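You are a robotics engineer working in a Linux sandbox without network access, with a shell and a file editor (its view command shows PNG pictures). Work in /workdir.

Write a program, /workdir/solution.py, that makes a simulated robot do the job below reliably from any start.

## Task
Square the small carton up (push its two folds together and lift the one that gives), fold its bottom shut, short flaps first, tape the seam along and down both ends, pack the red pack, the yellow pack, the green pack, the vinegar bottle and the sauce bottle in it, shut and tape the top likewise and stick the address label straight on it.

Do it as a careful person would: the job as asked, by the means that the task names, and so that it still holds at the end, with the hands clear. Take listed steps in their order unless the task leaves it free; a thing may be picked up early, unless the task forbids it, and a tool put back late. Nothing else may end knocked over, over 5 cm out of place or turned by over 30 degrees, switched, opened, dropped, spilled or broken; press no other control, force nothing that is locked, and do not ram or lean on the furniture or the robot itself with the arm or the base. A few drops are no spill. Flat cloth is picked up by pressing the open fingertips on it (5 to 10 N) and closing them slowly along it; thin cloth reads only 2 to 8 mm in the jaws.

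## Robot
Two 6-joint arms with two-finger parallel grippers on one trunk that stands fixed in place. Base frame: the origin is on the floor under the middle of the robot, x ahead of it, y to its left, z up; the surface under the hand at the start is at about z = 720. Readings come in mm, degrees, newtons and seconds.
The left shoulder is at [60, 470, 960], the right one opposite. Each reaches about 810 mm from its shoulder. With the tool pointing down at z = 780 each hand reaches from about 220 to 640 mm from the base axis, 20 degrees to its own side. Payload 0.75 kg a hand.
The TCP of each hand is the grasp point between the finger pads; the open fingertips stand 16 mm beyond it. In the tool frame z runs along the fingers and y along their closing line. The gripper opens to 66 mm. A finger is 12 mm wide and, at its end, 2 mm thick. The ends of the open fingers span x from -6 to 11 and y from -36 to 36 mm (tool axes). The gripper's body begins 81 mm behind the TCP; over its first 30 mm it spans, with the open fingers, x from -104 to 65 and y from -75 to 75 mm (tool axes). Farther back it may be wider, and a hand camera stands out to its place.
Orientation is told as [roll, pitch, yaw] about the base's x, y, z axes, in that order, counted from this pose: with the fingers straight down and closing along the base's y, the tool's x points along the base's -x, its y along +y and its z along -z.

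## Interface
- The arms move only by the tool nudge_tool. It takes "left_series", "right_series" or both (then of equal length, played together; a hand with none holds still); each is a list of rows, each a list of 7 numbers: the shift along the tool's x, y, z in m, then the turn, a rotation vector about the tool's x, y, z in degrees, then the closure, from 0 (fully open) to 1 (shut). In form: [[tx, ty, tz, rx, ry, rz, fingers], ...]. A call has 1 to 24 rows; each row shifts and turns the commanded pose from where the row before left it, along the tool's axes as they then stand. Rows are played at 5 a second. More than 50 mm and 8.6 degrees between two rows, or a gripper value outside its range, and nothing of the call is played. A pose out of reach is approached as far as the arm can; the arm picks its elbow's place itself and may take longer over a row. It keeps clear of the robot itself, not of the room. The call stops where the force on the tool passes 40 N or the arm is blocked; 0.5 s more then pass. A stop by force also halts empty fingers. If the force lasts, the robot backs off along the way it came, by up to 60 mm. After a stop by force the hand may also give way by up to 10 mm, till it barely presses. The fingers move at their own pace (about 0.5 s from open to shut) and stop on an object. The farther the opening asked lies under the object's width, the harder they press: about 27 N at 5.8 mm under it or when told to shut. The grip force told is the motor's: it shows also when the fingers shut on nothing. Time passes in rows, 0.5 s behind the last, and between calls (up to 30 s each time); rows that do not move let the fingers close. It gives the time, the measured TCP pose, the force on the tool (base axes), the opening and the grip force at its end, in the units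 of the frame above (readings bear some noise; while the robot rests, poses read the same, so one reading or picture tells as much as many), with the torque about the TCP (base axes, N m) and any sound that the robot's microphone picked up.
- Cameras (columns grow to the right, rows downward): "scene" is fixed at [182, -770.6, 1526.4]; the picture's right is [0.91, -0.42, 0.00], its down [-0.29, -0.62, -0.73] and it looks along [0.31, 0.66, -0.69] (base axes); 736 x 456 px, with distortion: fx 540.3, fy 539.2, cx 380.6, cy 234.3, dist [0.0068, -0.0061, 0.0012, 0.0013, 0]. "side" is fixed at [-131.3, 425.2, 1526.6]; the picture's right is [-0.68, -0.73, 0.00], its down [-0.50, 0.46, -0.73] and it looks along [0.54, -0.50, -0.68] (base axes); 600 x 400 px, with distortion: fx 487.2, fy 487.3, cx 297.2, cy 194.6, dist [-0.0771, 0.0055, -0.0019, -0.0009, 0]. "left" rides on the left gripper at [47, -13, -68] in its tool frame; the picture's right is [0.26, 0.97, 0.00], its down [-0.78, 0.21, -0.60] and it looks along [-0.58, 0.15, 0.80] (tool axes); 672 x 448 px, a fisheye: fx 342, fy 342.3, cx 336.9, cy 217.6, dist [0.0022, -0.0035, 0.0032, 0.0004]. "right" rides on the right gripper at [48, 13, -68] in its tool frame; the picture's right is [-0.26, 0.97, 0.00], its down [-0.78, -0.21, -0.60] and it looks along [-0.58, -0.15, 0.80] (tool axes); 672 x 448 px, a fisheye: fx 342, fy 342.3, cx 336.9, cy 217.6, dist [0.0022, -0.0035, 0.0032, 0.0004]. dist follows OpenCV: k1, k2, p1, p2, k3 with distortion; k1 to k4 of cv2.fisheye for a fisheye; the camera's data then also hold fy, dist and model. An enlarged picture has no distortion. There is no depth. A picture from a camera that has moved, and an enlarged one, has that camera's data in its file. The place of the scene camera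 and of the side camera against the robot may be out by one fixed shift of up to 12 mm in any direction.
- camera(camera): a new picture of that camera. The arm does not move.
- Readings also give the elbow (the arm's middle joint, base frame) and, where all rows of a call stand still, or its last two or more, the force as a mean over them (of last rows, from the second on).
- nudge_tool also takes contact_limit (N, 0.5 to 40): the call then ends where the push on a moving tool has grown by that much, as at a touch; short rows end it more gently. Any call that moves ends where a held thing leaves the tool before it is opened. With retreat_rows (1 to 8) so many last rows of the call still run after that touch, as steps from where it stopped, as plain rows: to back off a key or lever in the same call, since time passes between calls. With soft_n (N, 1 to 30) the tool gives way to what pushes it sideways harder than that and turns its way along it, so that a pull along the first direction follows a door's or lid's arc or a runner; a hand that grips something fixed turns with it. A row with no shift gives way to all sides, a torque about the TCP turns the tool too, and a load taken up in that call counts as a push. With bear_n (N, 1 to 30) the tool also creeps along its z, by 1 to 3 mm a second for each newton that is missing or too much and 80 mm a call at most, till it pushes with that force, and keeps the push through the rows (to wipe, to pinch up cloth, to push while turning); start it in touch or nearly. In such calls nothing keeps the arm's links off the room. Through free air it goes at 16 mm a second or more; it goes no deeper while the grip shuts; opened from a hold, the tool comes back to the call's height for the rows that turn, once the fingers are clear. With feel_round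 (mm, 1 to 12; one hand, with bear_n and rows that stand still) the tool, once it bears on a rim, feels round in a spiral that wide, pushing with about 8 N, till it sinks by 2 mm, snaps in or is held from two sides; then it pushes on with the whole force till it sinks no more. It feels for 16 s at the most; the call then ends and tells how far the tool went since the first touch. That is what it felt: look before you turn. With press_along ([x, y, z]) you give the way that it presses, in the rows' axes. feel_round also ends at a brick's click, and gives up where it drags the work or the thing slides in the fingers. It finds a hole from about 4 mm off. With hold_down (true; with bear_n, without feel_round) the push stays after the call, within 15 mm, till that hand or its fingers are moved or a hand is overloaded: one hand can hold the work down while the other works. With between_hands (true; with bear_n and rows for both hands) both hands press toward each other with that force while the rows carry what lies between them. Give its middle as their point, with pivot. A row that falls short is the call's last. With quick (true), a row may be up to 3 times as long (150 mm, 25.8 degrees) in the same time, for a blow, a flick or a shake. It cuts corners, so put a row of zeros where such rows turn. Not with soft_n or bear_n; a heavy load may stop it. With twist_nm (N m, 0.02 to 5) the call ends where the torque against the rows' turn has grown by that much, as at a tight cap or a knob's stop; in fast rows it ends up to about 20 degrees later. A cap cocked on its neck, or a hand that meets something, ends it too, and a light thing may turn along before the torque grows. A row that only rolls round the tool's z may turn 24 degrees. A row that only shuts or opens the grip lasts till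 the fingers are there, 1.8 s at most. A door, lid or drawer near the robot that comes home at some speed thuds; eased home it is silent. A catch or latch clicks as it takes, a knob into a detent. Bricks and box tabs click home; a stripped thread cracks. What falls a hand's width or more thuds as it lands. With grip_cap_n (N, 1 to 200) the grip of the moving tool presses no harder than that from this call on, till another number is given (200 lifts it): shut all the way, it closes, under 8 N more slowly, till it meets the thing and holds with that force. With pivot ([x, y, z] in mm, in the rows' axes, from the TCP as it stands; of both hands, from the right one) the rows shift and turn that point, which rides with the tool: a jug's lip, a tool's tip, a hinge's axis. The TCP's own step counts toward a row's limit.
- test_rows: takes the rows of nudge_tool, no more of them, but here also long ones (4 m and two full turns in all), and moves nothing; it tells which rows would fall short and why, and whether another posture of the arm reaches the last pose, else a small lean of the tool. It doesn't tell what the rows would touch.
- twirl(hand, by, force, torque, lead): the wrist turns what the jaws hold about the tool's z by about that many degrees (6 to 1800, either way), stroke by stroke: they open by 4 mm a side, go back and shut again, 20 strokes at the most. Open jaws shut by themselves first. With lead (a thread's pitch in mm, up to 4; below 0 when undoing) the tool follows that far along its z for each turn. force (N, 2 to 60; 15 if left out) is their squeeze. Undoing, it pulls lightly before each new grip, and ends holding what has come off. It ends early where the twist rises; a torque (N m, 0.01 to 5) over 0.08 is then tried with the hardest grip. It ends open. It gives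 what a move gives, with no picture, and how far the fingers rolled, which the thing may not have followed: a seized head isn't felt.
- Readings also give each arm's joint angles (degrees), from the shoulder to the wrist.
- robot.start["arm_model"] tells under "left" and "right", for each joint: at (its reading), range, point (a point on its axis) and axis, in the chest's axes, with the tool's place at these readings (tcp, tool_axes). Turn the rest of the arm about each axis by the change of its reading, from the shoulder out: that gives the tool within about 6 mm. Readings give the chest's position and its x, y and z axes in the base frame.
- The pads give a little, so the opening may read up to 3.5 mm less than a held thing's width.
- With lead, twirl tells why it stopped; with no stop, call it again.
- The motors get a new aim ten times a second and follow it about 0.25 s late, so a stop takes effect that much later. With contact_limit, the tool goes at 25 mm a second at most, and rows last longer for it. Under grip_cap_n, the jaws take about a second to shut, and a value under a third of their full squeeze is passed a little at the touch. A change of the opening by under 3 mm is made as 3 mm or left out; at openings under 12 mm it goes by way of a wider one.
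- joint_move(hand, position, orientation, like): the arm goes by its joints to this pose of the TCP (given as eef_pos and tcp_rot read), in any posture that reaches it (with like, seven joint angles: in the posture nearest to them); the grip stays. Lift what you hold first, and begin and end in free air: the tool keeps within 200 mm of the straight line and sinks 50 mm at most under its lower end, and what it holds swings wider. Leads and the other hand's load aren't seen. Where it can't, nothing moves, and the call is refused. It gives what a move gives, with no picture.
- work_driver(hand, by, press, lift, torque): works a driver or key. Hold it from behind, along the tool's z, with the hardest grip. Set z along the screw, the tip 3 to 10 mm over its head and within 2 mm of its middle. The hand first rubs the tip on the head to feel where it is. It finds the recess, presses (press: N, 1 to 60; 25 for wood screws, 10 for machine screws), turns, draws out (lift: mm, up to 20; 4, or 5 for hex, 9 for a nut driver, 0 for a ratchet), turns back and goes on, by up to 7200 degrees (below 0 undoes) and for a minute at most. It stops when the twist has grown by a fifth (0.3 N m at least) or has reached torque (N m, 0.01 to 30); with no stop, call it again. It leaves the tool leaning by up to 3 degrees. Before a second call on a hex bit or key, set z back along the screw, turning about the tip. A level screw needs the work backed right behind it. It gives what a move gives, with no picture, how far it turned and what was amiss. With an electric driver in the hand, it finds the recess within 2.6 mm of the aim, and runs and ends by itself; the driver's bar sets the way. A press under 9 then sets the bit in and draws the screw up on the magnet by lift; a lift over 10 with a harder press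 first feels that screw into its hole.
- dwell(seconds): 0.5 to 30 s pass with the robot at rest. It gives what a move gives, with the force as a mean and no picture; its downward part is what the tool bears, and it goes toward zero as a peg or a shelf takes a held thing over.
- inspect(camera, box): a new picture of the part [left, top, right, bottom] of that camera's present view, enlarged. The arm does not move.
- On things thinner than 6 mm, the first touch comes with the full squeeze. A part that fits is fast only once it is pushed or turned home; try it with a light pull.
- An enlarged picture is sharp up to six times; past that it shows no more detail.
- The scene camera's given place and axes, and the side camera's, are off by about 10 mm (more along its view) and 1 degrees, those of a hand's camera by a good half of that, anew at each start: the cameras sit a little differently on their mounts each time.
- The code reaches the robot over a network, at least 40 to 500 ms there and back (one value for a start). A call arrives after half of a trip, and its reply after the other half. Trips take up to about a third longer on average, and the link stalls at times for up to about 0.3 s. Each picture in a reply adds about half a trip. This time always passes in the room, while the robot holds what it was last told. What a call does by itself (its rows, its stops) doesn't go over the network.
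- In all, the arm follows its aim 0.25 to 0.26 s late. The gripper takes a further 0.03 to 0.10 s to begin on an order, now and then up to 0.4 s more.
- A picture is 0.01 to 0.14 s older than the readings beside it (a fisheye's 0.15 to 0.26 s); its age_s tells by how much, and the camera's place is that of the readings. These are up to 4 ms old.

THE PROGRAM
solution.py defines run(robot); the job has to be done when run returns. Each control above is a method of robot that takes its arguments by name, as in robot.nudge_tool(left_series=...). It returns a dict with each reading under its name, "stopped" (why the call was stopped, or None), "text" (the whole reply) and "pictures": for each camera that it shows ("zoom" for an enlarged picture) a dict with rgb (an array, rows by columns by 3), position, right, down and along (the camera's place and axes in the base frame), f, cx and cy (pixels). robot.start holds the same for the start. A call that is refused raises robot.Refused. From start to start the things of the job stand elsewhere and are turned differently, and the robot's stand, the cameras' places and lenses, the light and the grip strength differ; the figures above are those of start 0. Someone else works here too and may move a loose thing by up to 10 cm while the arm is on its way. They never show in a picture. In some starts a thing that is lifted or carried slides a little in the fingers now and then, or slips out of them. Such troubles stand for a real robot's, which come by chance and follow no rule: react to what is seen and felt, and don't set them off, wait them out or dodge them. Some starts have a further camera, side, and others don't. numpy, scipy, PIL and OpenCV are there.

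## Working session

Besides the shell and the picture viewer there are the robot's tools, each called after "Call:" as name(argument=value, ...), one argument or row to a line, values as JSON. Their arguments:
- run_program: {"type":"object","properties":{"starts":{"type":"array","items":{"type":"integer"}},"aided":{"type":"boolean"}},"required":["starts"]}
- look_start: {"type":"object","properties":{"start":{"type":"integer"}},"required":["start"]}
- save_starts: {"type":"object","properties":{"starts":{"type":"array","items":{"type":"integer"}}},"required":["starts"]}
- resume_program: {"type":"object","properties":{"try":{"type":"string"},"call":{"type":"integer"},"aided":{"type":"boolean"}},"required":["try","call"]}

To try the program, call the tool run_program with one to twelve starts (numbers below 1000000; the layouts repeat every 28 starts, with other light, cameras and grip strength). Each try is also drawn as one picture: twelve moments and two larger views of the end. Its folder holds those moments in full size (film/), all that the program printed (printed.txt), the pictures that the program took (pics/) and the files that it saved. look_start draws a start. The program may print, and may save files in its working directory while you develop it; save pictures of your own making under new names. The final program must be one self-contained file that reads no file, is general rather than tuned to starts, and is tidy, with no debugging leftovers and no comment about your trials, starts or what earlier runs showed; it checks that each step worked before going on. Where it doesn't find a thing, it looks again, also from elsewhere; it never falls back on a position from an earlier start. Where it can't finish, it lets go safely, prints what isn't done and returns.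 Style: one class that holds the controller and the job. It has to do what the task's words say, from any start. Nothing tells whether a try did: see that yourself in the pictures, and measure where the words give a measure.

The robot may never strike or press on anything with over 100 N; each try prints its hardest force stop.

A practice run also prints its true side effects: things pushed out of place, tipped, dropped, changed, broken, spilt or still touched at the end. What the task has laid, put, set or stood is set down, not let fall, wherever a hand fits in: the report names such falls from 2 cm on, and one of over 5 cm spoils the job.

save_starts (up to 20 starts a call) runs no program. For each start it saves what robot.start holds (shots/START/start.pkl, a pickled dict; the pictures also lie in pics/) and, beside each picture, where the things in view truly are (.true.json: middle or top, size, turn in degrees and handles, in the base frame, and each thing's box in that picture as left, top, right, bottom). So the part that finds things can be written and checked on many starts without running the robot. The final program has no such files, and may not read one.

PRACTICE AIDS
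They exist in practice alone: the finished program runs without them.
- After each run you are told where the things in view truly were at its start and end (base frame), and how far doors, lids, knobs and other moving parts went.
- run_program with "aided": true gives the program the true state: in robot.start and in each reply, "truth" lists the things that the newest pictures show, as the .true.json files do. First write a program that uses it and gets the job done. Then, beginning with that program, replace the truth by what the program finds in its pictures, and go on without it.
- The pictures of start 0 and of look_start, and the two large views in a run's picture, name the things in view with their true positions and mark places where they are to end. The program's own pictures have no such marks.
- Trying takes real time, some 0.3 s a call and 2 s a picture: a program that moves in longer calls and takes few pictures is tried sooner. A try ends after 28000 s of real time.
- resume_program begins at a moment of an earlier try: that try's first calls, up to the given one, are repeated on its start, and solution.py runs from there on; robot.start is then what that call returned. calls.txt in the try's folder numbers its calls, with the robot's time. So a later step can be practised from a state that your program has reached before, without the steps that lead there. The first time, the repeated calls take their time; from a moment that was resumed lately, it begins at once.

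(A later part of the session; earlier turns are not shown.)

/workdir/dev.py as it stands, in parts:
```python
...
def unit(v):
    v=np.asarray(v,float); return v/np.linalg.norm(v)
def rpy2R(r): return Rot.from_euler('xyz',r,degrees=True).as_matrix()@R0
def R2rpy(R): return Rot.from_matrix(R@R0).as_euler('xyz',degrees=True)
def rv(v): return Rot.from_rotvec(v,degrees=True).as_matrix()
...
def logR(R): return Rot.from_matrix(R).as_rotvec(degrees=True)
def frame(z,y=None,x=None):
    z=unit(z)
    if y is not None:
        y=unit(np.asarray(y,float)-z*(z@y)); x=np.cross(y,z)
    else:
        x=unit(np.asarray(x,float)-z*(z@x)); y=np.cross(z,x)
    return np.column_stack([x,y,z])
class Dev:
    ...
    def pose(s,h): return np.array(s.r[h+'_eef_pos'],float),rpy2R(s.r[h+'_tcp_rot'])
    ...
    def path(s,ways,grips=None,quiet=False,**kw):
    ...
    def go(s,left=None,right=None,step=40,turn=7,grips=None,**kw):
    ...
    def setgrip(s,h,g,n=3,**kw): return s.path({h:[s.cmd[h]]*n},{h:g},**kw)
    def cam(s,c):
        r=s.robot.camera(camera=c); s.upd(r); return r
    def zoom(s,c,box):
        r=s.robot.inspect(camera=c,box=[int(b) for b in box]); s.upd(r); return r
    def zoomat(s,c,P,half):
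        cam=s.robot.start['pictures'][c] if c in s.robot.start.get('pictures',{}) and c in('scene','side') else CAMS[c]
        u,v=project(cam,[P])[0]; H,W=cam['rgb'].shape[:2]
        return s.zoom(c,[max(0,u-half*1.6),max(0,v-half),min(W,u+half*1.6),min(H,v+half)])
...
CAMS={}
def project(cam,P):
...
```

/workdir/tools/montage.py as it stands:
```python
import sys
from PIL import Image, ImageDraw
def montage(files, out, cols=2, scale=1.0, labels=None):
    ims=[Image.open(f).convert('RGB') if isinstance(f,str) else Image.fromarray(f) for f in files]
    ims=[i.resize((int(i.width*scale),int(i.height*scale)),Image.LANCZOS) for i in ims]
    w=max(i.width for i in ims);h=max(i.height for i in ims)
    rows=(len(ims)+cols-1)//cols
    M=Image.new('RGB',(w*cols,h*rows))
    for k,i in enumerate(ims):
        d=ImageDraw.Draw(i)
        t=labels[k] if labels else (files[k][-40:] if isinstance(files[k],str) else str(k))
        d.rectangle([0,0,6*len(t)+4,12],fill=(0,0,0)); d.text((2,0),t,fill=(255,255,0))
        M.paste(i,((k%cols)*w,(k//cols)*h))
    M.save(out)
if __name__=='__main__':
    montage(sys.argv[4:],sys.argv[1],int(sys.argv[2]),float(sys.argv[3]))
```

View /workdir/view/m.png

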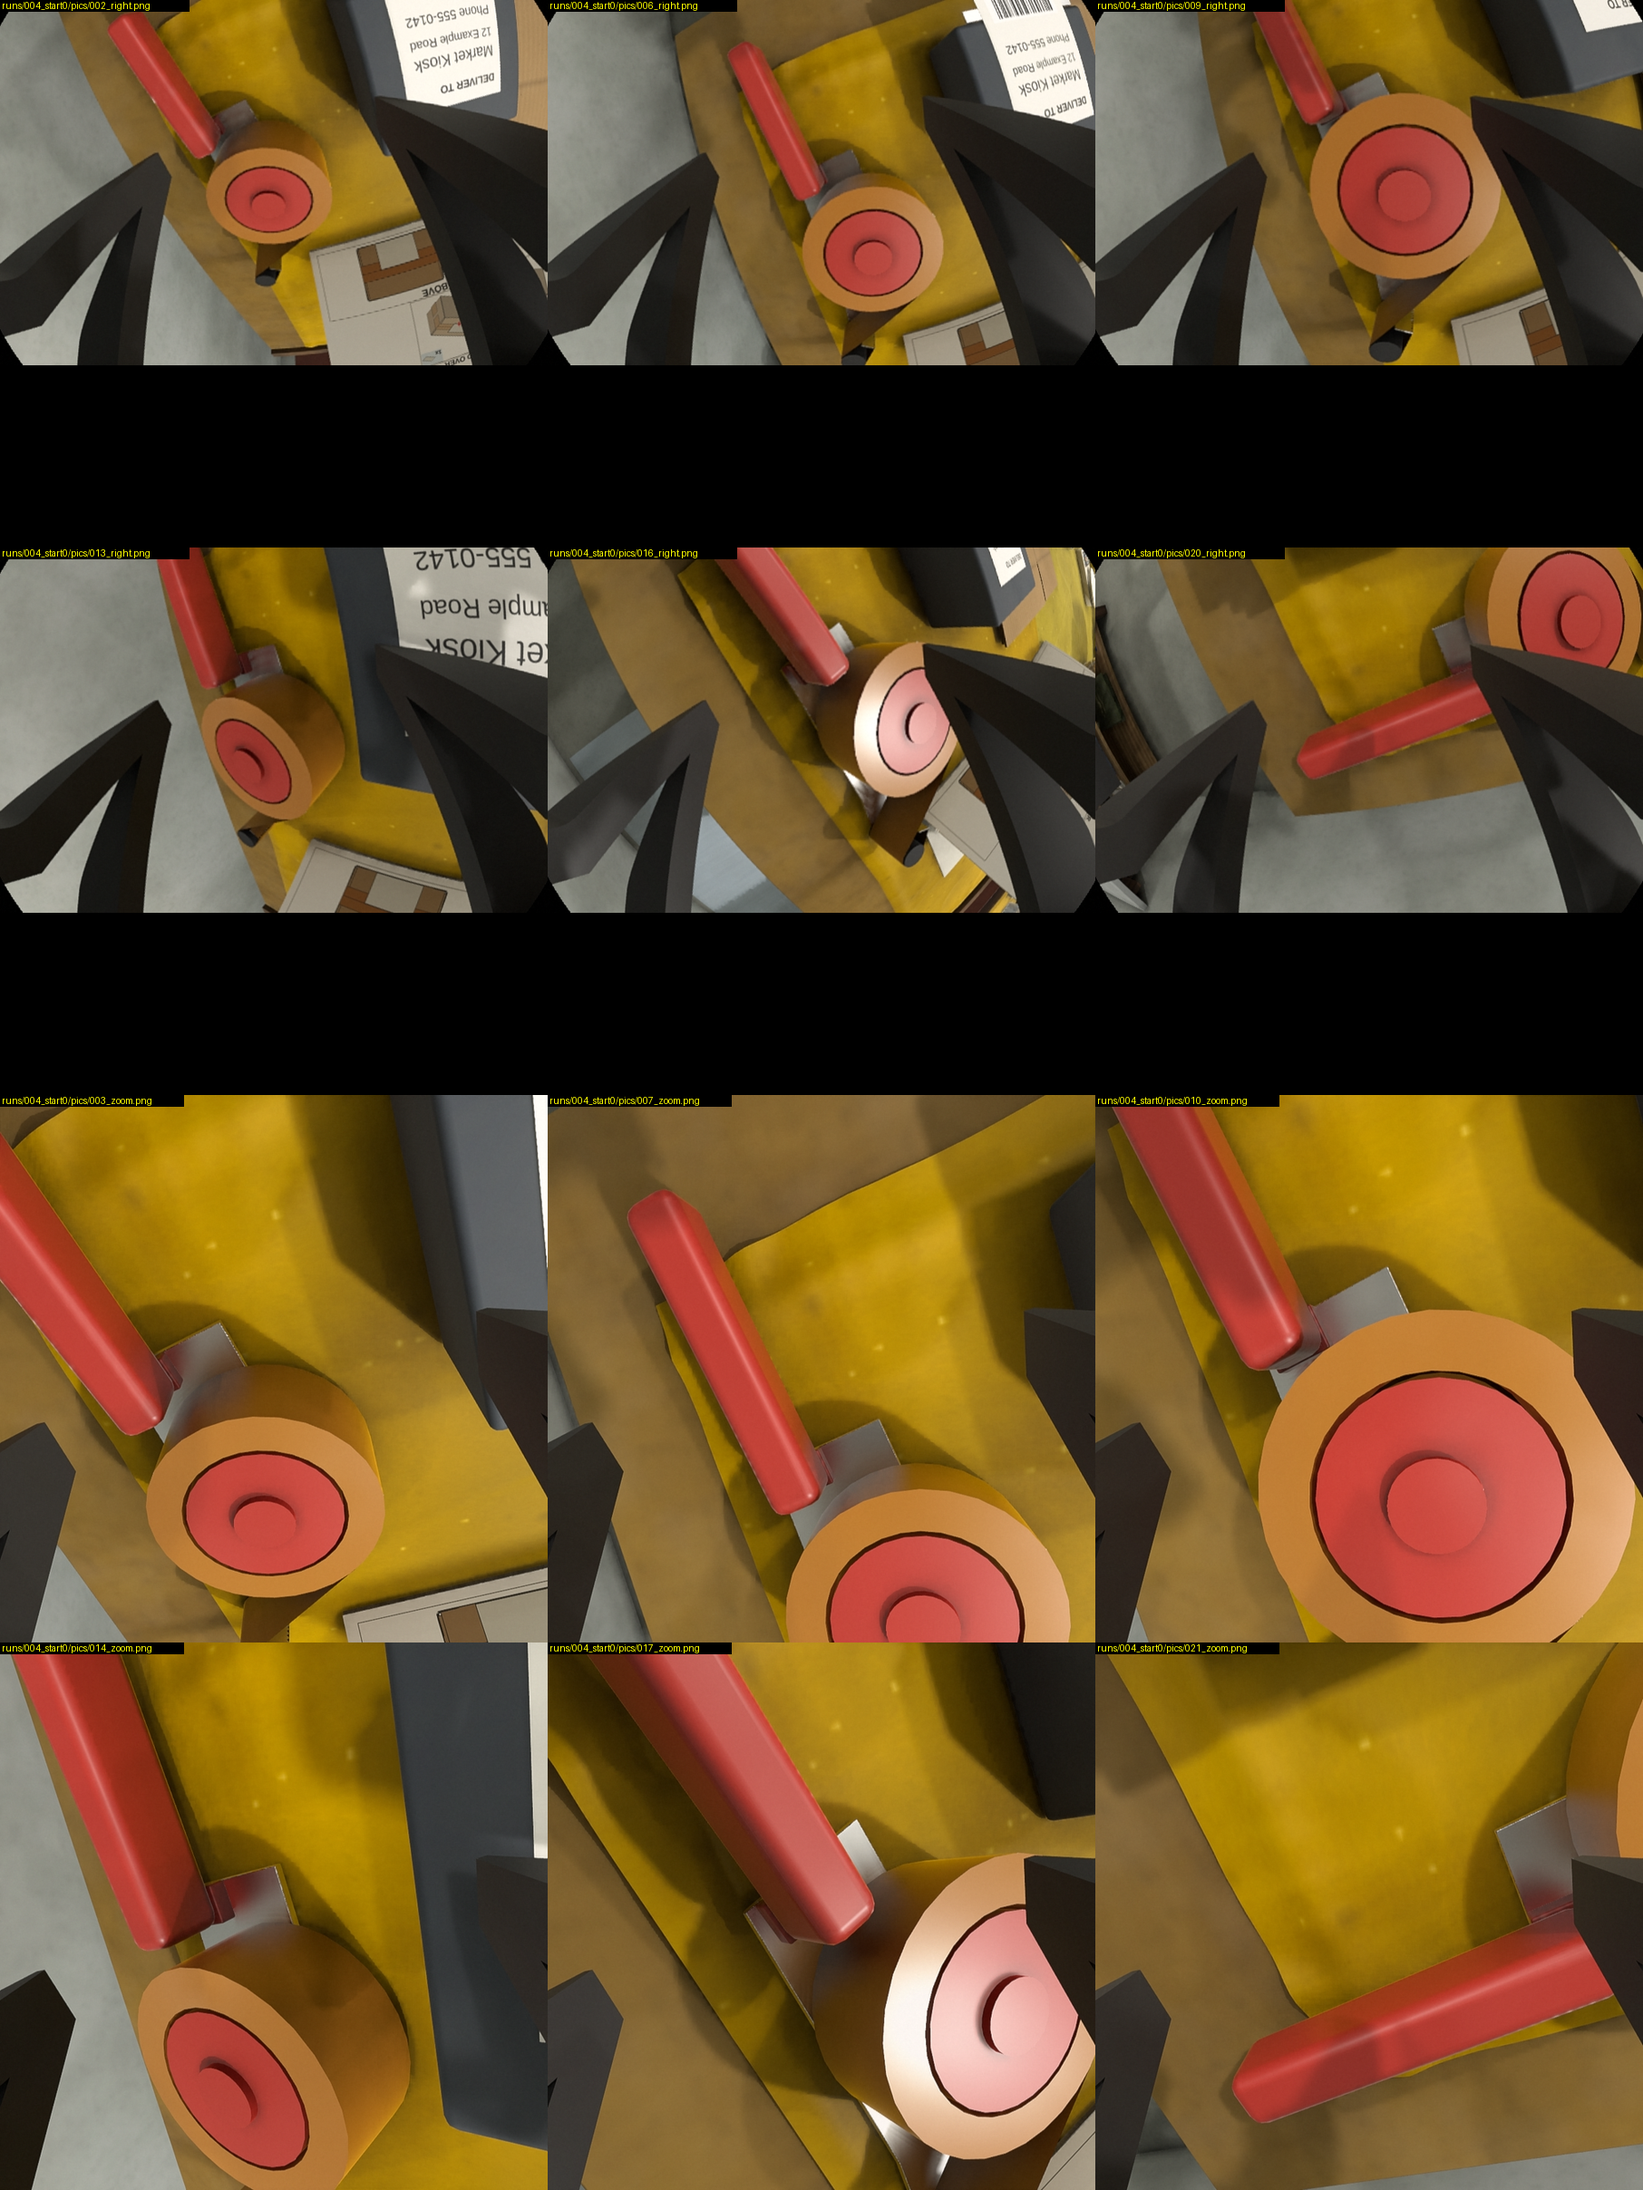

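```bash
cd /workdir; cat > solution.py <<'E'
import sys,os; sys.path.insert(0,'/workdir')
from dev import *
def run(robot):
    d=Dev(robot)
    def look(pos,R,P,half):
        d.go(right=(pos,R)); c=d.cam('right')['pictures']['right']; CAMS['right']=c
        u,v=project(c,[P])[0]; print(u,v)
        d.zoom('right',[max(0,u-half),max(0,v-half),min(672,u+half),min(448,v+half)])
    P=[690,-565,750]
    d.go(right=([450,-560,950],rpy2R([0,0,0])))
    look([640,-590,860],rpy2R([0,0,0]),P,70)
    look([680,-590,850],rpy2R([0,-10,0]),P,70)
    look([660,-620,830],rpy2R([0,-10,-40]),P,70)
    look([640,-680,800],rpy2R([25,-10,0]),P,70)
E
```

```text
(no output)
```

Call:
run_program(
  starts=[0],
  aided=true,
)

```text
start 0: the program ran to its end; ended at 18 s after 13 calls; force stops 0; side effects: none; picture: runs/005_start0/film.png
truly, at the start (base frame, mm): small carton middle [460.0, -76.0, 722.0], turned -87.0 degrees; red pack middle [355.0, 174.0, 782.0], turned -14.0 degrees; small carton inside top [398.0, -80.0, 798.0], turned -87.0 degrees; yellow pack middle [370.0, 247.0, 782.0], turned -11.0 degrees; green pack middle [384.0, 321.0, 782.0], turned -8.0 degrees; vinegar bottle middle [454.0, 185.0, 772.0], turned -11.0 degrees; sauce bottle middle [472.0, 274.0, 772.0], turned -11.0 degrees; address label middle [460.0, -409.0, 795.0], turned -84.0 degrees; small carton left bottom flap middle [356.0, -47.0, 728.0], turned to 0.0 degrees (shut 90.0, open 0.0); small carton front bottom flap middle [354.0, -82.0, 722.0], turned to 0.0 degrees (shut 90.0, open 0.0); small carton back bottom flap middle [363.0, -232.0, 731.0], turned to 0.0 degrees (shut 90.0, open 0.0); small carton left wall middle [458.0, -41.0, 728.0], turned to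 2.0 degrees (shut 90.0, open 0.0); small carton right bottom flap middle [369.0, -267.0, 724.0], turned to -0.0 degrees (shut 90.0, open 0.0); sampler tray middle [409.0, 240.0, 727.0], turned -11.0 degrees; small carton back wall middle [469.0, -226.0, 731.0], turned to 178.0 degrees (shut 90.0, open 0.0); small carton left top flap middle [560.0, -35.0, 728.0], turned to 0.0 degrees (shut 90.0, open 0.0)
truly, at the end (base frame, mm): small carton middle [460.0, -76.0, 722.0], turned -87.0 degrees; red pack middle [355.0, 174.0, 782.0], turned -14.0 degrees; small carton inside top [398.0, -80.0, 798.0], turned -87.0 degrees; yellow pack middle [370.0, 247.0, 782.0], turned -11.0 degrees; green pack middle [384.0, 321.0, 782.0], turned -8.0 degrees; vinegar bottle middle [454.0, 185.0, 772.0], turned -11.0 degrees; sauce bottle middle [472.0, 274.0, 772.0], turned -11.0 degrees; address label middle [460.0, -409.0, 795.0], turned -84.0 degrees; red tape gun middle [552.0, -571.0, 749.0], turned 12.0 degrees; label feeder middle [486.0, -406.0, 757.0], turned -84.0 degrees; carton leaflet middle [795.0, -322.0, 853.0], turned -83.0 degrees; sampler tray middle [409.0, 240.0, 727.0], turned -11.0 degrees; small carton right top flap middle [573.0, -255.0, 724.0], turned to -0.0 degrees (shut 90.0, open 0.0); small carton left bottom flap middle [356.0, -47.0, 728.0], turned to 0.0 degrees (shut 90.0, open 0.0); small carton back top flap middle [575.0, -220.0, 731.0], turned to 0.0 degrees (shut 90.0, open 0.0)
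truly, parts that move: small carton left bottom flap turns from 90 (shut) to 0 (open) degrees: 0 at the start, 0 to 0 on the way, 0 at the end; small carton front bottom flap turns from 90 (shut) to 0 (open) degrees: 0 at the start, 0 to 0 on the way, 0 at the end; small carton back bottom flap turns from 90 (shut) to 0 (open) degrees: 0 at the start, 0 to 0 on the way, 0 at the end; small carton left wall turns from 90 (shut) to 0 (open) degrees: 2 at the start, 2 to 2 on the way, 2 at the end; small carton right bottom flap turns from 90 (shut) to 0 (open) degrees: -0 at the start, -0 to -0 on the way, -0 at the end; small carton back wall turns from 90 (shut) to 0 (open) degrees: 178 at the start, 178 to 178 on the way, 178 at the end; small carton left top flap turns from 90 (shut) to 0 (open) degrees: 0 at the start, 0 to 0 on the way, 0 at the end; small carton right top flap turns from 90 (shut) to 0 (open) degrees: -0 at the start, -0 to -0 on the way, -0 at the end
t4 r p[ 446.1 -557.   944.3] e[-3.9  3.  -5.7] er[ 1.2  0.6 -0. ] F[-3.7 -0.3  0.2] w66.0 g0.1 q[-13  11   0  98   1  72 -14] 
t6 r p[ 637.3 -587.2  853. ] e[-2.7  2.8 -7. ] er[1.3 0.6 0.1] F[-7.2  0.7  0.9] w66.0 g0.0 q[-12  62   0  28   1  91 -12] 
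393.18467536786545 170.48080045631664
t9 r p[ 678.3 -588.2  842.9] e[-1.7  1.8 -7.1] er[1.3 0.9 0. ] F[-5.4  1.  -0.5] w66.0 g0.0 q[-12  68   0  18   3  86 -12] 
377.0870510861119 80.04378842419382
t12 r p[ 655.2 -612.4  805.3] e[ -4.8   7.6 -24.7] er[1.9 2.1 0.3] F[11.9 -3.1 -1.7] w66.0 g0.0 q[-12  62   0  36  -3  75  28] 
479.97684320560893 71.61442010728814
t16 r p[ 642.2 -660.1  798. ] e[ 2.2 19.9 -2. ] er[ -4.5   2.8 -10.8] F[-7.8  3.5  0.3] w66.0 g0.2 q[-25  70   0  24  22  84 -18] 
    right hand out of reach, approached as far as the arm can row 7 (row 7: joint 2 at its end (1 is at the shoulder); short by 9.0 mm and 6.0 degrees)
498.0363970735418 117.33043527118397
```

```bash
cd /workdir; R=$(ls -d runs/* | tail -1);python3 tools/montage.py view/m.png 4 0.7 $R/pics/0{0[1-9],[1-9]?}_right.png $R/pics/*_zoom.png
```

```text
(no output)
```

View /workdir/view/m.png

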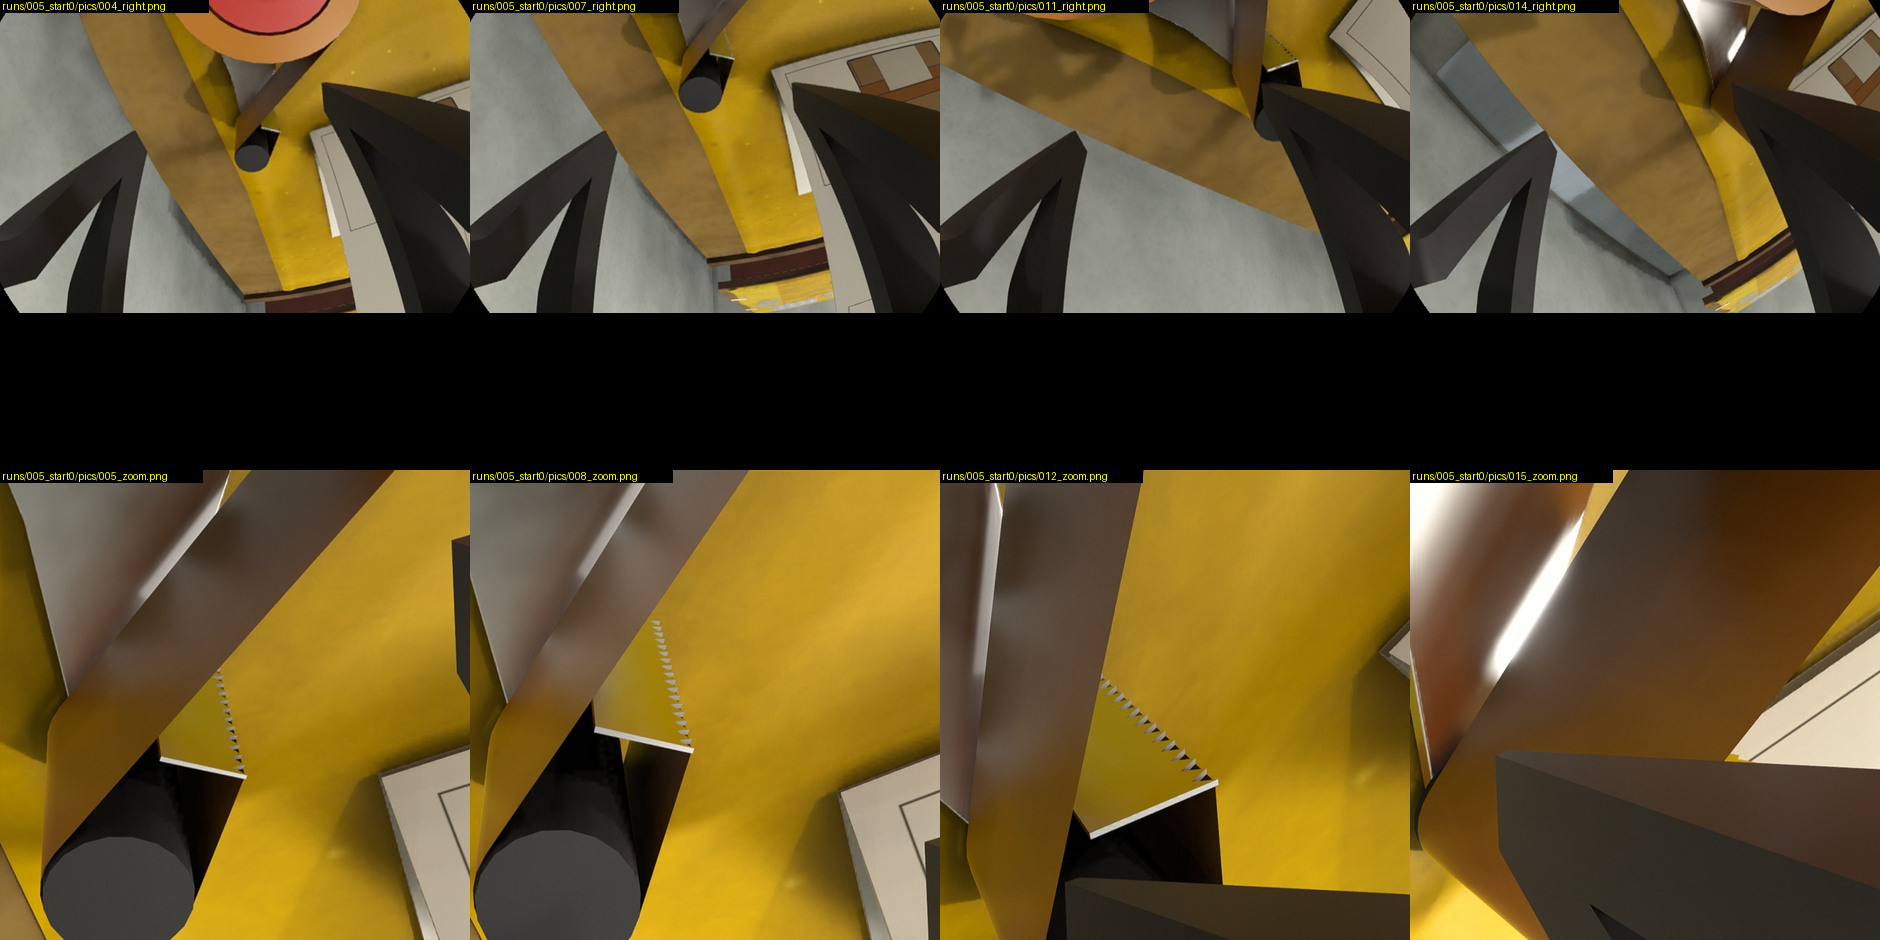

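```bash
cd /workdir; cat >> dev.py <<'E'
def settle(d,tg,n=2,tol=1.5,**kw):
    """tg: hand->(p,R); move and correct by the readings"""
    d.go(**tg,quiet=True,**kw)
    for i in range(n):
        new={}
        for h,(p,R) in tg.items():
            q,Q=d.pose(h); e=np.array(p)-q; er=logR(R@Q.T)
            if np.linalg.norm(e)>tol or np.linalg.norm(er)>1: new[h]=(d.cmd[h][0]+e*.8,rv(er*.8)@d.cmd[h][1])
        if not new: break
        d.go(**new,quiet=True)
    for h,(p,R) in tg.items():
        q,Q=d.pose(h); print('settled',h,q,'err',q-p,logR(Q@R.T),'cmd-',d.cmd[h][0]-p,'F',np.array(d.r[h+'_force']))
def ang(d):
    print('    ',{t['name'].replace('small carton ',''):t['now'] for t in d.r.get('truth',[]) if 'now' in t},[(t['centre'],t['yaw'],t['tilt']) for t in d.r.get('truth',[]) if t['name']=='small carton'])
E
cat > solution.py <<'E'
import sys,os; sys.path.insert(0,'/workdir')
from dev import *
def run(robot):
    d=Dev(robot)
    c=d.T['small carton']; C=np.array(c['centre'],float); a=np.radians(c['yaw']); u=np.array([np.cos(a),np.sin(a),0]); Z=np.array([0,0,1.])
    L=C-110*u; Rr=C+260*u; L[2]=Rr[2]=720
    RL=rpy2R([-15,0,0]); RR=rpy2R([15,0,0])
    d.go(left=(L-u*20+Z*150,RL),right=(Rr+u*20+Z*150,RR),grips={'left':1,'right':1})
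    settle(d,dict(left=(L-u*15+Z*35,RL),right=(Rr+u*15+Z*35,RR)))
    d.cam('left'); d.cam('right')
    for i in range(8):
        d.go(left=(d.cmd['left'][0]-Z*4,None),right=(d.cmd['right'][0]-Z*4,None))
    d.cam('left'); d.cam('right'); d.cam('scene')
E
```

```text
(no output)
```

Call:
run_program(
  starts=[13],
  aided=true,
)

```text
start 13: the program ran to its end; ended at 13 s after 17 calls; force stops 1, the hardest at 41 N; side effects: post label is still touched; picture: runs/006_start13/film.png
truly, at the start (base frame, mm): small carton middle [396.0, 50.0, 722.0], turned -91.0 degrees; red pack middle [400.0, 326.0, 782.0], turned 91.0 degrees; small carton inside top [334.0, 52.0, 798.0], turned -91.0 degrees; yellow pack middle [325.0, 320.0, 782.0], turned 94.0 degrees; green pack middle [250.0, 314.0, 782.0], turned 97.0 degrees; vinegar bottle middle [363.0, 418.0, 772.0], turned 94.0 degrees; sauce bottle middle [273.0, 411.0, 772.0], turned 94.0 degrees; address label middle [442.0, -327.0, 795.0], turned -86.0 degrees; small carton front bottom flap middle [289.0, 53.0, 722.0], turned to 0.0 degrees (shut 90.0, open 0.0); small carton left bottom flap middle [294.0, 88.0, 728.0], turned to 0.0 degrees (shut 90.0, open 0.0); small carton back bottom flap middle [286.0, -97.0, 731.0], turned to 0.0 degrees (shut 90.0, open 0.0); small carton left wall middle [396.0, 85.0, 728.0], turned to 2.0 degrees (shut 90.0, open 0.0); small carton back wall middle [392.0, -100.0, 731.0], turned to 178.0 degrees (shut 90.0, open 0.0); small carton right bottom flap middle [289.0, -132.0, 724.0], turned to -0.0 degrees (shut 90.0, open 0.0); sampler tray middle [322.0, 360.0, 727.0], turned 94.0 degrees; small carton right wall middle [391.0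, -135.0, 724.0], turned to 2.0 degrees (shut 90.0, open 0.0)
truly, at the end (base frame, mm): small carton middle [396.0, 50.0, 722.0], turned -91.0 degrees; red pack middle [400.0, 326.0, 782.0], turned 91.0 degrees; small carton inside top [334.0, 52.0, 798.0], turned -91.0 degrees; yellow pack middle [325.0, 320.0, 782.0], turned 94.0 degrees; green pack middle [250.0, 314.0, 782.0], turned 97.0 degrees; vinegar bottle middle [363.0, 418.0, 772.0], turned 94.0 degrees; sauce bottle middle [273.0, 411.0, 772.0], turned 94.0 degrees; address label middle [442.0, -327.0, 796.0], turned -86.0 degrees; small carton right wall middle [391.0, -135.0, 724.0], turned to 2.0 degrees (shut 90.0, open 0.0); small carton left wall middle [396.0, 85.0, 728.0], turned to 2.0 degrees (shut 90.0, open 0.0); small carton back wall middle [392.0, -100.0, 731.0], turned to 178.0 degrees (shut 90.0, open 0.0); label feeder middle [468.0, -325.0, 757.0], turned -86.0 degrees; small carton left bottom flap middle [294.0, 88.0, 728.0], turned to 0.0 degrees (shut 90.0, open 0.0); small carton left top flap middle [499.0, 83.0, 728.0], turned to 0.0 degrees (shut 90.0, open 0.0); small carton right bottom flap middle [289.0, -132.0, 724.0], turned to -0.0 degrees (shut 90.0, open 0.0); small carton back top flap middle [499.0, -102.0, 731.0], turned to 0.0 degrees (shut 90.0, open 0.0)
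truly, parts that move: small carton front bottom flap turns from 90 (shut) to 0 (open) degrees: 0 at the start, 0 to 0 on the way, 0 at the end; small carton left bottom flap turns from 90 (shut) to 0 (open) degrees: 0 at the start, 0 to 0 on the way, 0 at the end; small carton back bottom flap turns from 90 (shut) to 0 (open) degrees: 0 at the start, 0 to 0 on the way, 0 at the end; small carton left wall turns from 90 (shut) to 0 (open) degrees: 2 at the start, 2 to 2 on the way, 2 at the end; small carton back wall turns from 90 (shut) to 0 (open) degrees: 178 at the start, 178 to 178 on the way, 178 at the end; small carton right bottom flap turns from 90 (shut) to 0 (open) degrees: -0 at the start, -0 to -0 on the way, -0 at the end; small carton right wall turns from 90 (shut) to 0 (open) degrees: 2 at the start, 2 to 2 on the way, 2 at the end; small carton left top flap turns from 90 (shut) to 0 (open) degrees: 0 at the start, 0 to 0 on the way, 0 at the end
[ 0.5 -0.4  1.3] w0.0 g24.5 q[ 36  35   0 104  22  34  18] 
t6 r p[ 390.1 -224.3  750.7] e[-0.1  3.2  4. ] er[ 0.7  0.1 -0.2] F[-0.8 -0.4  2.1] w0.0 g23.9 q[ 30  31   0 112  26  31   9] 
t7 l p[396.6 174.5 747.2] e[ 4.2 -0.5  3.1] er[-0.   0.1  0.3] F[ 0.6 -0.1  1.6] w0.0 g24.0 q[ 36  36   0 104  22  34  18] 
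t7 r p[ 390.2 -224.2  746.5] e[-0.   3.3  3.8] er[ 0.7  0.1 -0.1] F[-1.1  0.3  2.7] w0.0 g24.0 q[ 30  32   0 112  26  31   8] 
t8 l p[396.5 174.3 743.5] e[ 4.1 -0.7  3.4] er[-0.   0.1  0.2] F[-0.5  0.2  1.6] w0.0 g24.3 q[ 36  36   0 104  22  33  18] 
t8 r p[ 390.  -224.4  743.8] e[-0.2  3.1  5.1] er[ 0.7  0.  -0.1] F[-2.8 -2.   7.2] w0.0 g24.2 q[ 30  32   0 112  26  30   8] 
t9 l p[395.7 174.6 739.1] e[ 3.3 -0.4  3. ] er[0.1 0.1 0.2] F[ 0.3 -0.2  2. ] w0.0 g24.0 q[ 36  37   0 104  23  33  17] 
t9 r p[ 391.8 -224.   743.6] e[1.6 3.5 8.9] er[ 0.9 -0.1 -0.8] F[-7.  -4.6 18. ] w0.0 g23.9 q[ 30  32   0 112  27  30   8] 
t9 l p[395.5 174.7 736.4] e[ 3.1 -0.3  4.3] er[0.1 0.2 0. ] F[-1.4  2.2  6.5] w0.0 g23.7 q[ 36  37   0 104  23  32  17] 
t9 r p[ 393.8 -223.4  744.1] e[ 3.6  4.1 13.4] er[ 1.2 -0.2 -1.8] F[-10.3  -6.   27.5] w0.0 g24.6 q[ 30  32   0 112  27  30   9] 
t10 l p[395.7 174.8 736.2] e[ 3.3 -0.2  8.1] er[-0.1  0.2  0. ] F[-5.7  7.2 16. ] w0.0 g23.7 q[ 36  37   0 104  23  32  16] 
t10 r p[ 395.5 -222.8  744.1] e[ 5.3  4.7 17.4] er[ 1.4 -0.4 -2.6] F[-13.2  -8.7  33.8] w0.0 g24.1 q[ 30  32   0 112  28  29   9] 
t11 l p[395.4 175.  736.5] e[ 3.   0.  12.4] er[-0.2  0.4  0. ] F[-2.5  2.8  6.9] w0.0 g24.4 q[ 36  37   0 104  24  33  16] stopped in row 1 (right hand): the force on the tool passed its limit at 41 N (the readings are from after the stop); the commanded pose is now the measured one
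t11 r p[ 397.4 -222.2  745. ] e[ 7.2  5.3 22.3] er[ 1.7 -0.5 -3.9] F[-1.4 -0.7  7.4] w0.0 g0.1 q[ 30  32   0 112  28  29  10] stopped in row 1 (right hand): the force on the tool passed its limit at 41 N (the readings are from after the stop); the commanded pose is now the measured one
    stops so far 1, the hardest at 41 N
    stopped in row 1 (right hand) the force on the tool passed its limit at 41 N (the readings are from after the stop); the commanded pose is now the measured one
t12 l p[395.4 174.9 736.5] e[ 0.  -0.1  4. ] er[0. 0. 0.] F[-4.   4.1  9.3] w0.0 g24.6 q[ 36  37   0 104  24  33  16] 
t12 r p[ 397.6 -222.1  745.1] e[0.2 0.1 4.1] er[ 0.1 -0.  -0.1] F[-2.8 -2.1  9.5] w0.0 g0.1 q[ 30  32   0 112  28  29  10] 
    stops so far 1, the hardest at 41 N
```

```bash
cd /workdir; R=$(ls -d runs/* | tail -1); cat $R/printed.txt; cat > tools/last.sh <<'E'
#!/bin/bash
# montage of the pictures of the last run: last.sh cols scale [pattern] [run]
cd /workdir; R=${4:-$(ls -d runs/* | sort -V | tail -1)}
python3 tools/montage.py view/m.png $1 $2 $(ls $R/pics/*.png | grep -v '/000_' | grep -E "${3:-.}")
E
chmod +x tools/last.sh; tools/last.sh 3 0.8
```

```text
t2 l p[397.4 182.  867.6] e[-0.9  2.  -2.4] er[0.4 0.4 0.3] F[-3.1  2.1  0.6] w0.0 g24.4 q[ 35  20   0 102  16  51  26] 
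t2 r p[ 388.9 -228.1  868.1] e[-2.2  1.9 -1.9] er[0.1 0.5 0.1] F[ 4.7  1.4 -0.4] w0.0 g24.3 q[ 30  15   0 110  18  49  19] 
settled left [398.9 174.1 755.1] err [ 0.7 -0.9  0.1] [0. 0. 0.] cmd- [-5.8 -0.  -2.9] F [-0.7  0.8  1.1]
settled right [ 390.6 -223.5  754.7] err [-0.6  1.5 -0.3] [ 0.2  0.2 -0.1] cmd- [-1.  -2.5 -4.3] F [-1.4 -1.2  1.9]
t6 l p[397.4 175.  752.2] e[5.  0.  4.1] er[-0.   0.1  0.2] F[ 0.5 -0.4  1.3] w0.0 g24.5 q[ 36  35   0 104  22  34  18] 
t6 r p[ 390.1 -224.3  750.7] e[-0.1  3.2  4. ] er[ 0.7  0.1 -0.2] F[-0.8 -0.4  2.1] w0.0 g23.9 q[ 30  31   0 112  26  31   9] 
t7 l p[396.6 174.5 747.2] e[ 4.2 -0.5  3.1] er[-0.   0.1  0.3] F[ 0.6 -0.1  1.6] w0.0 g24.0 q[ 36  36   0 104  22  34  18] 
t7 r p[ 390.2 -224.2  746.5] e[-0.   3.3  3.8] er[ 0.7  0.1 -0.1] F[-1.1  0.3  2.7] w0.0 g24.0 q[ 30  32   0 112  26  31   8] 
t8 l p[396.5 174.3 743.5] e[ 4.1 -0.7  3.4] er[-0.   0.1  0.2] F[-0.5  0.2  1.6] w0.0 g24.3 q[ 36  36   0 104  22  33  18] 
t8 r p[ 390.  -224.4  743.8] e[-0.2  3.1  5.1] er[ 0.7  0.  -0.1] F[-2.8 -2.   7.2] w0.0 g24.2 q[ 30  32   0 112  26  30   8] 
t9 l p[395.7 174.6 739.1] e[ 3.3 -0.4  3. ] er[0.1 0.1 0.2] F[ 0.3 -0.2  2. ] w0.0 g24.0 q[ 36  37   0 104  23  33  17] 
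t9 r p[ 391.8 -224.   743.6] e[1.6 3.5 8.9] er[ 0.9 -0.1 -0.8] F[-7.  -4.6 18. ] w0.0 g23.9 q[ 30  32   0 112  27  30   8] 
t9 l p[395.5 174.7 736.4] e[ 3.1 -0.3  4.3] er[0.1 0.2 0. ] F[-1.4  2.2  6.5] w0.0 g23.7 q[ 36  37   0 104  23  32  17] 
t9 r p[ 393.8 -223.4  744.1] e[ 3.6  4.1 13.4] er[ 1.2 -0.2 -1.8] F[-10.3  -6.   27.5] w0.0 g24.6 q[ 30  32   0 112  27  30   9] 
t10 l p[395.7 174.8 736.2] e[ 3.3 -0.2  8.1] er[-0.1  0.2  0. ] F[-5.7  7.2 16. ] w0.0 g23.7 q[ 36  37   0 104  23  32  16] 
t10 r p[ 395.5 -222.8  744.1] e[ 5.3  4.7 17.4] er[ 1.4 -0.4 -2.6] F[-13.2  -8.7  33.8] w0.0 g24.1 q[ 30  32   0 112  28  29   9] 
t11 l p[395.4 175.  736.5] e[ 3.   0.  12.4] er[-0.2  0.4  0. ] F[-2.5  2.8  6.9] w0.0 g24.4 q[ 36  37   0 104  24  33  16] stopped in row 1 (right hand): the force on the tool passed its limit at 41 N (the readings are from after the stop); the commanded pose is now the measured one
t11 r p[ 397.4 -222.2  745. ] e[ 7.2  5.3 22.3] er[ 1.7 -0.5 -3.9] F[-1.4 -0.7  7.4] w0.0 g0.1 q[ 30  32   0 112  28  29  10] stopped in row 1 (right hand): the force on the tool passed its limit at 41 N (the readings are from after the stop); the commanded pose is now the measured one
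    stops so far 1, the hardest at 41 N
    stopped in row 1 (right hand) the force on the tool passed its limit at 41 N (the readings are from after the stop); the commanded pose is now the measured one
t12 l p[395.4 174.9 736.5] e[ 0.  -0.1  4. ] er[0. 0. 0.] F[-4.   4.1  9.3] w0.0 g24.6 q[ 36  37   0 104  24  33  16] 
t12 r p[ 397.6 -222.1  745.1] e[0.2 0.1 4.1] er[ 0.1 -0.  -0.1] F[-2.8 -2.1  9.5] w0.0 g0.1 q[ 30  32   0 112  28  29  10] 
    stops so far 1, the hardest at 41 N
```

View /workdir/view/m.png

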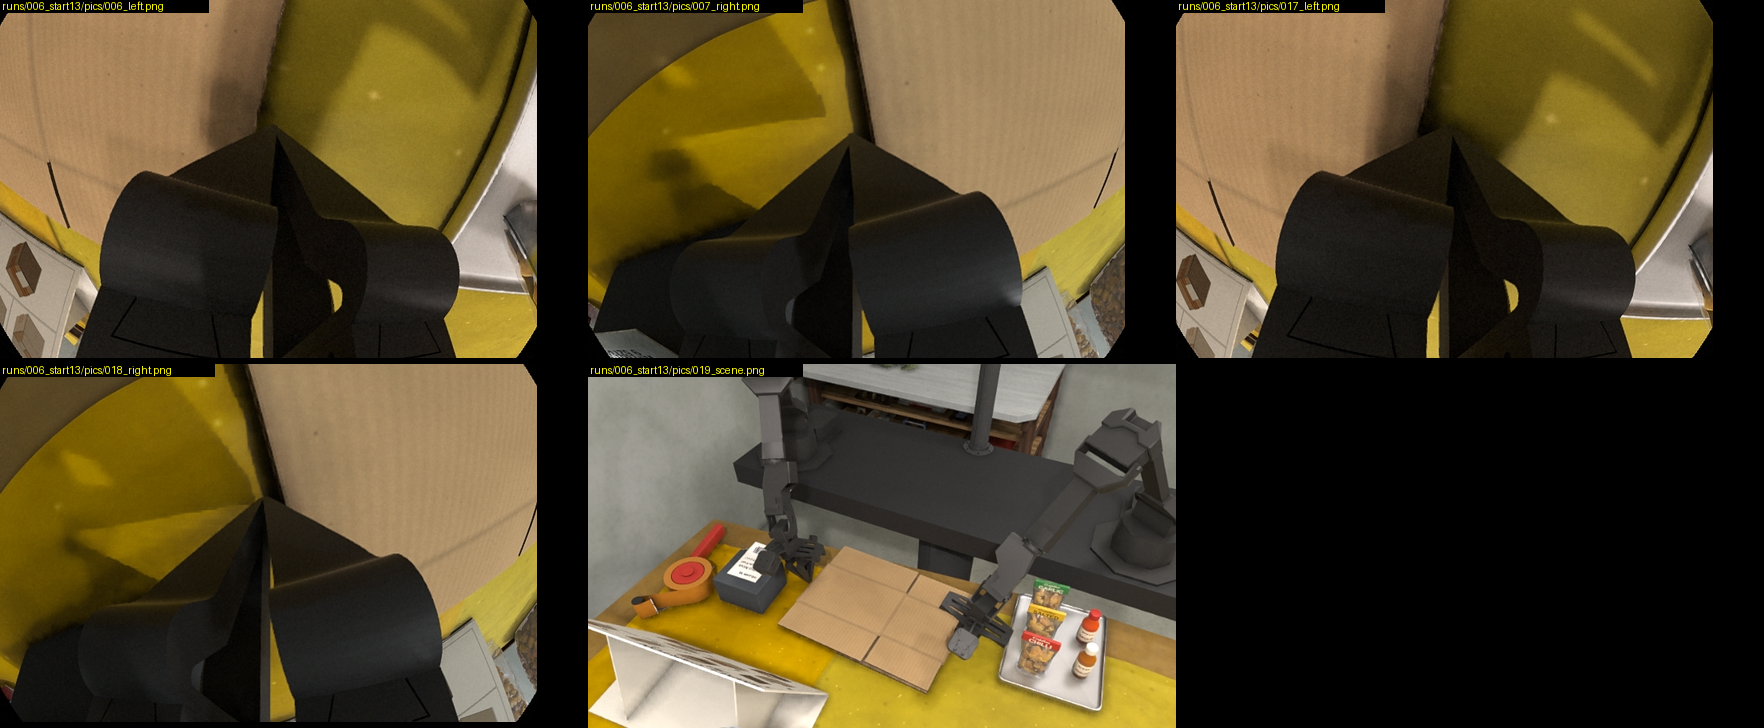

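```bash
cd /workdir; cat > solution.py <<'E'
import sys,os; sys.path.insert(0,'/workdir')
from dev import *
def run(robot):
    d=Dev(robot)
    cam=robot.start['pictures']['scene']
    P=np.array([420,-150,980.])
    v=unit(cam['position']-P)
    z=unit(np.cross(v,[0,0,1.])); 
    if z[1]<0: z=-z
    print(v,z)
    d.go(left=([300,450,1100],None))
    for g in (0,1):
      for R in (frame(z,y=v),frame(z,x=-v),frame(z,x=v)):
        try:
            r=robot.joint_move(hand='right',position=list(P),orientation=list(R2rpy(R))); d.r=r; d.cmd['right']=(P,R)
        except Exception as e: print(e); continue
        d.setgrip('right',g)
        d.zoomat('scene',P-z*90,75)
        pickle.dump(d.pose('right'),open(f'pose{d.n}.pkl','wb')); d.n+=1
E
```

```text
(no output)
```

Call:
run_program(
  starts=[24],
)

```text
start 24: the program ran to its end; ended at 24 s after 19 calls; force stops 0; side effects: none; picture: runs/007_start24/film.png
truly, at the start (base frame, mm): small carton middle [424.0, 18.0, 722.0], turned -83.0 degrees; red pack middle [423.0, 402.0, 782.0], turned -168.0 degrees; small carton inside top [362.0, 11.0, 798.0], turned -83.0 degrees; yellow pack middle [442.0, 329.0, 782.0], turned -165.0 degrees; green pack middle [461.0, 256.0, 782.0], turned -162.0 degrees; vinegar bottle middle [338.0, 349.0, 772.0], turned -166.0 degrees; sauce bottle middle [361.0, 262.0, 772.0], turned -166.0 degrees; address label middle [459.0, -331.0, 795.0], turned -83.0 degrees; small carton front bottom flap middle [318.0, 6.0, 722.0], turned to 0.0 degrees (shut 90.0, open 0.0); small carton left bottom flap middle [318.0, 41.0, 728.0], turned to 0.0 degrees (shut 90.0, open 0.0); small carton left wall middle [420.0, 53.0, 728.0], turned to 2.0 degrees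 (shut 90.0, open 0.0); small carton back bottom flap middle [336.0, -143.0, 731.0], turned to 0.0 degrees (shut 90.0, open 0.0); small carton back wall middle [441.0, -131.0, 731.0], turned to 178.0 degrees (shut 90.0, open 0.0); small carton right bottom flap middle [344.0, -178.0, 724.0], turned to -0.0 degrees (shut 90.0, open 0.0); small carton right wall middle [446.0, -166.0, 724.0], turned to 2.0 degrees (shut 90.0, open 0.0); small carton left top flap middle [522.0, 65.0, 728.0], turned to 0.0 degrees (shut 90.0, open 0.0)
truly, at the end (base frame, mm): small carton middle [424.0, 18.0, 722.0], turned -83.0 degrees; red pack middle [423.0, 402.0, 782.0], turned -168.0 degrees; small carton inside top [362.0, 11.0, 798.0], turned -83.0 degrees; yellow pack middle [442.0, 329.0, 782.0], turned -165.0 degrees; green pack middle [461.0, 256.0, 782.0], turned -162.0 degrees; vinegar bottle middle [338.0, 349.0, 772.0], turned -166.0 degrees; sauce bottle middle [361.0, 262.0, 772.0], turned -166.0 degrees; address label middle [459.0, -331.0, 795.0], turned -83.0 degrees; small carton back wall middle [441.0, -131.0, 731.0], turned to 178.0 degrees (shut 90.0, open 0.0); small carton right wall middle [446.0, -166.0, 724.0], turned to 2.0 degrees (shut 90.0, open 0.0); small carton back bottom flap middle [336.0, -143.0, 731.0], turned to 0.0 degrees (shut 90.0, open 0.0); small carton right bottom flap middle [344.0, -178.0, 724.0], turned to -0.0 degrees (shut 90.0, open 0.0); small carton back top flap middle [547.0, -118.0, 731.0], turned to 0.0 degrees (shut 90.0, open 0.0); label feeder middle [485.0, -328.0, 757.0], turned -83.0 degrees; small carton front bottom flap middle [318.0, 6.0, 722.0], turned to 0.0 degrees (shut 90.0, open 0.0); small carton left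 wall middle [420.0, 53.0, 728.0], turned to 2.0 degrees (shut 90.0, open 0.0)
truly, parts that move: small carton front bottom flap turns from 90 (shut) to 0 (open) degrees: 0 at the start, 0 to 0 on the way, 0 at the end; small carton left bottom flap turns from 90 (shut) to 0 (open) degrees: 0 at the start, 0 to 0 on the way, 0 at the end; small carton left wall turns from 90 (shut) to 0 (open) degrees: 2 at the start, 2 to 2 on the way, 2 at the end; small carton back bottom flap turns from 90 (shut) to 0 (open) degrees: 0 at the start, 0 to 0 on the way, 0 at the end; small carton back wall turns from 90 (shut) to 0 (open) degrees: 178 at the start, 178 to 178 on the way, 178 at the end; small carton right bottom flap turns from 90 (shut) to 0 (open) degrees: -0 at the start, -0 to -0 on the way, -0 at the end; small carton right wall turns from 90 (shut) to 0 (open) degrees: 2 at the start, 2 to 2 on the way, 2 at the end; small carton left top flap turns from 90 (shut) to 0 (open) degrees: 0 at the start, 0 to 0 on the way, 0 at the end
[0.7 0.3 0.7] [-0.4  0.9 -0. ]
t1 l p[ 301.8  448.2 1100.9] e[ 1.8 -1.8  0.9] er[-0.3 -0.1  0. ] F[3.6 0.6 2.6] w65.9 g0.1 q[  5 -21   0 104   0  98   5] 
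t5 r p[ 419.3 -150.1  964. ] e[ -0.7  -0.1 -16. ] er[-1.   1.7  0.4] F[ 3.6  0.8 -3.3] w65.9 g0.1 q[17 38  0 92 86 95  9] 
t8 r p[ 419.8 -149.7  964.6] e[ -0.2   0.3 -15.4] er[-1.1  1.9  0.1] F[ 4.8  1.6 -2.2] w65.9 g0.0 q[ 17  38   0  92  86  95 -81] 
t12 r p[ 419.4 -149.9  965.4] e[ -0.6   0.1 -14.6] er[-0.8  1.5  0.3] F[ 1.2  0.8 -2.1] w65.9 g0.1 q[17 38  0 92 86 95 98] 
t16 r p[ 419.1 -149.9  966.1] e[ -0.9   0.1 -13.9] er[-1.   2.   0.3] F[ 1.2 -0.2 -1.5] w0.0 g25.9 q[17 38  0 92 86 95  9] 
t19 r p[ 419.2 -149.8  966.7] e[ -0.8   0.2 -13.3] er[-1.   2.   0.3] F[ 1.7  0.5 -1.5] w0.0 g25.1 q[ 17  38   0  92  86  95 -81] 
t24 r p[ 419.4 -149.7  966.7] e[ -0.6   0.3 -13.3] er[-0.8  1.3  0.2] F[ 0.8 -0.1 -1.6] w0.0 g25.7 q[17 38  0 92 86 95 98]
```

```bash
cd /workdir; cat > /tmp/a.py <<'E'
import sys; sys.path.insert(0,'/workdir'); sys.path.insert(0,'/workdir/tools')
from dev import *; import glob,cv2
from montage import montage
R=sorted(glob.glob('/workdir/runs/*'))[-1]
ims=[]
for i,f in enumerate(sorted(glob.glob(R+'/pics/*zoom.png'))):
    cam=json.load(open(f[:-4]+'.json')); im=cv2.imread(f)[:,:,::-1]
    p,Q=pickle.load(open(f'{R}/pose{i}.pkl','rb'))
    v=unit(np.array(cam['position'])-p); a=Q[:,0] if abs(Q[:,1]@v)>.7 else Q[:,1]
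    zz,aa=np.meshgrid(np.arange(-230,40,.5),np.arange(-120,120,.5))
    uv=project(cam,p+zz.reshape(-1,1)*Q[:,2]+aa.reshape(-1,1)*a).astype(np.float32).reshape(*zz.shape,2)
    o=cv2.remap(im,uv[...,0],uv[...,1],cv2.INTER_LINEAR); o=(255*(o/255.)**.55).astype(np.uint8)
    for t in range(-220,40,20):
        x=int((t+230)*2); o[::4,x]=(255,0,0) if t else (0,0,255); cv2.putText(o,str(t),(x-12,470),0,.35,(0,0,0))
    for t in range(-100,120,20):
        y=int((t+120)*2); o[y,::4]=(255,0,0) if t else (0,0,255); cv2.putText(o,str(t),(2,y),0,.35,(0,0,0))
    ims.append(o)
montage(ims,'/workdir/view/m.png',3,1)
E
python3 /tmp/a.py
```

```text
(no output)
```

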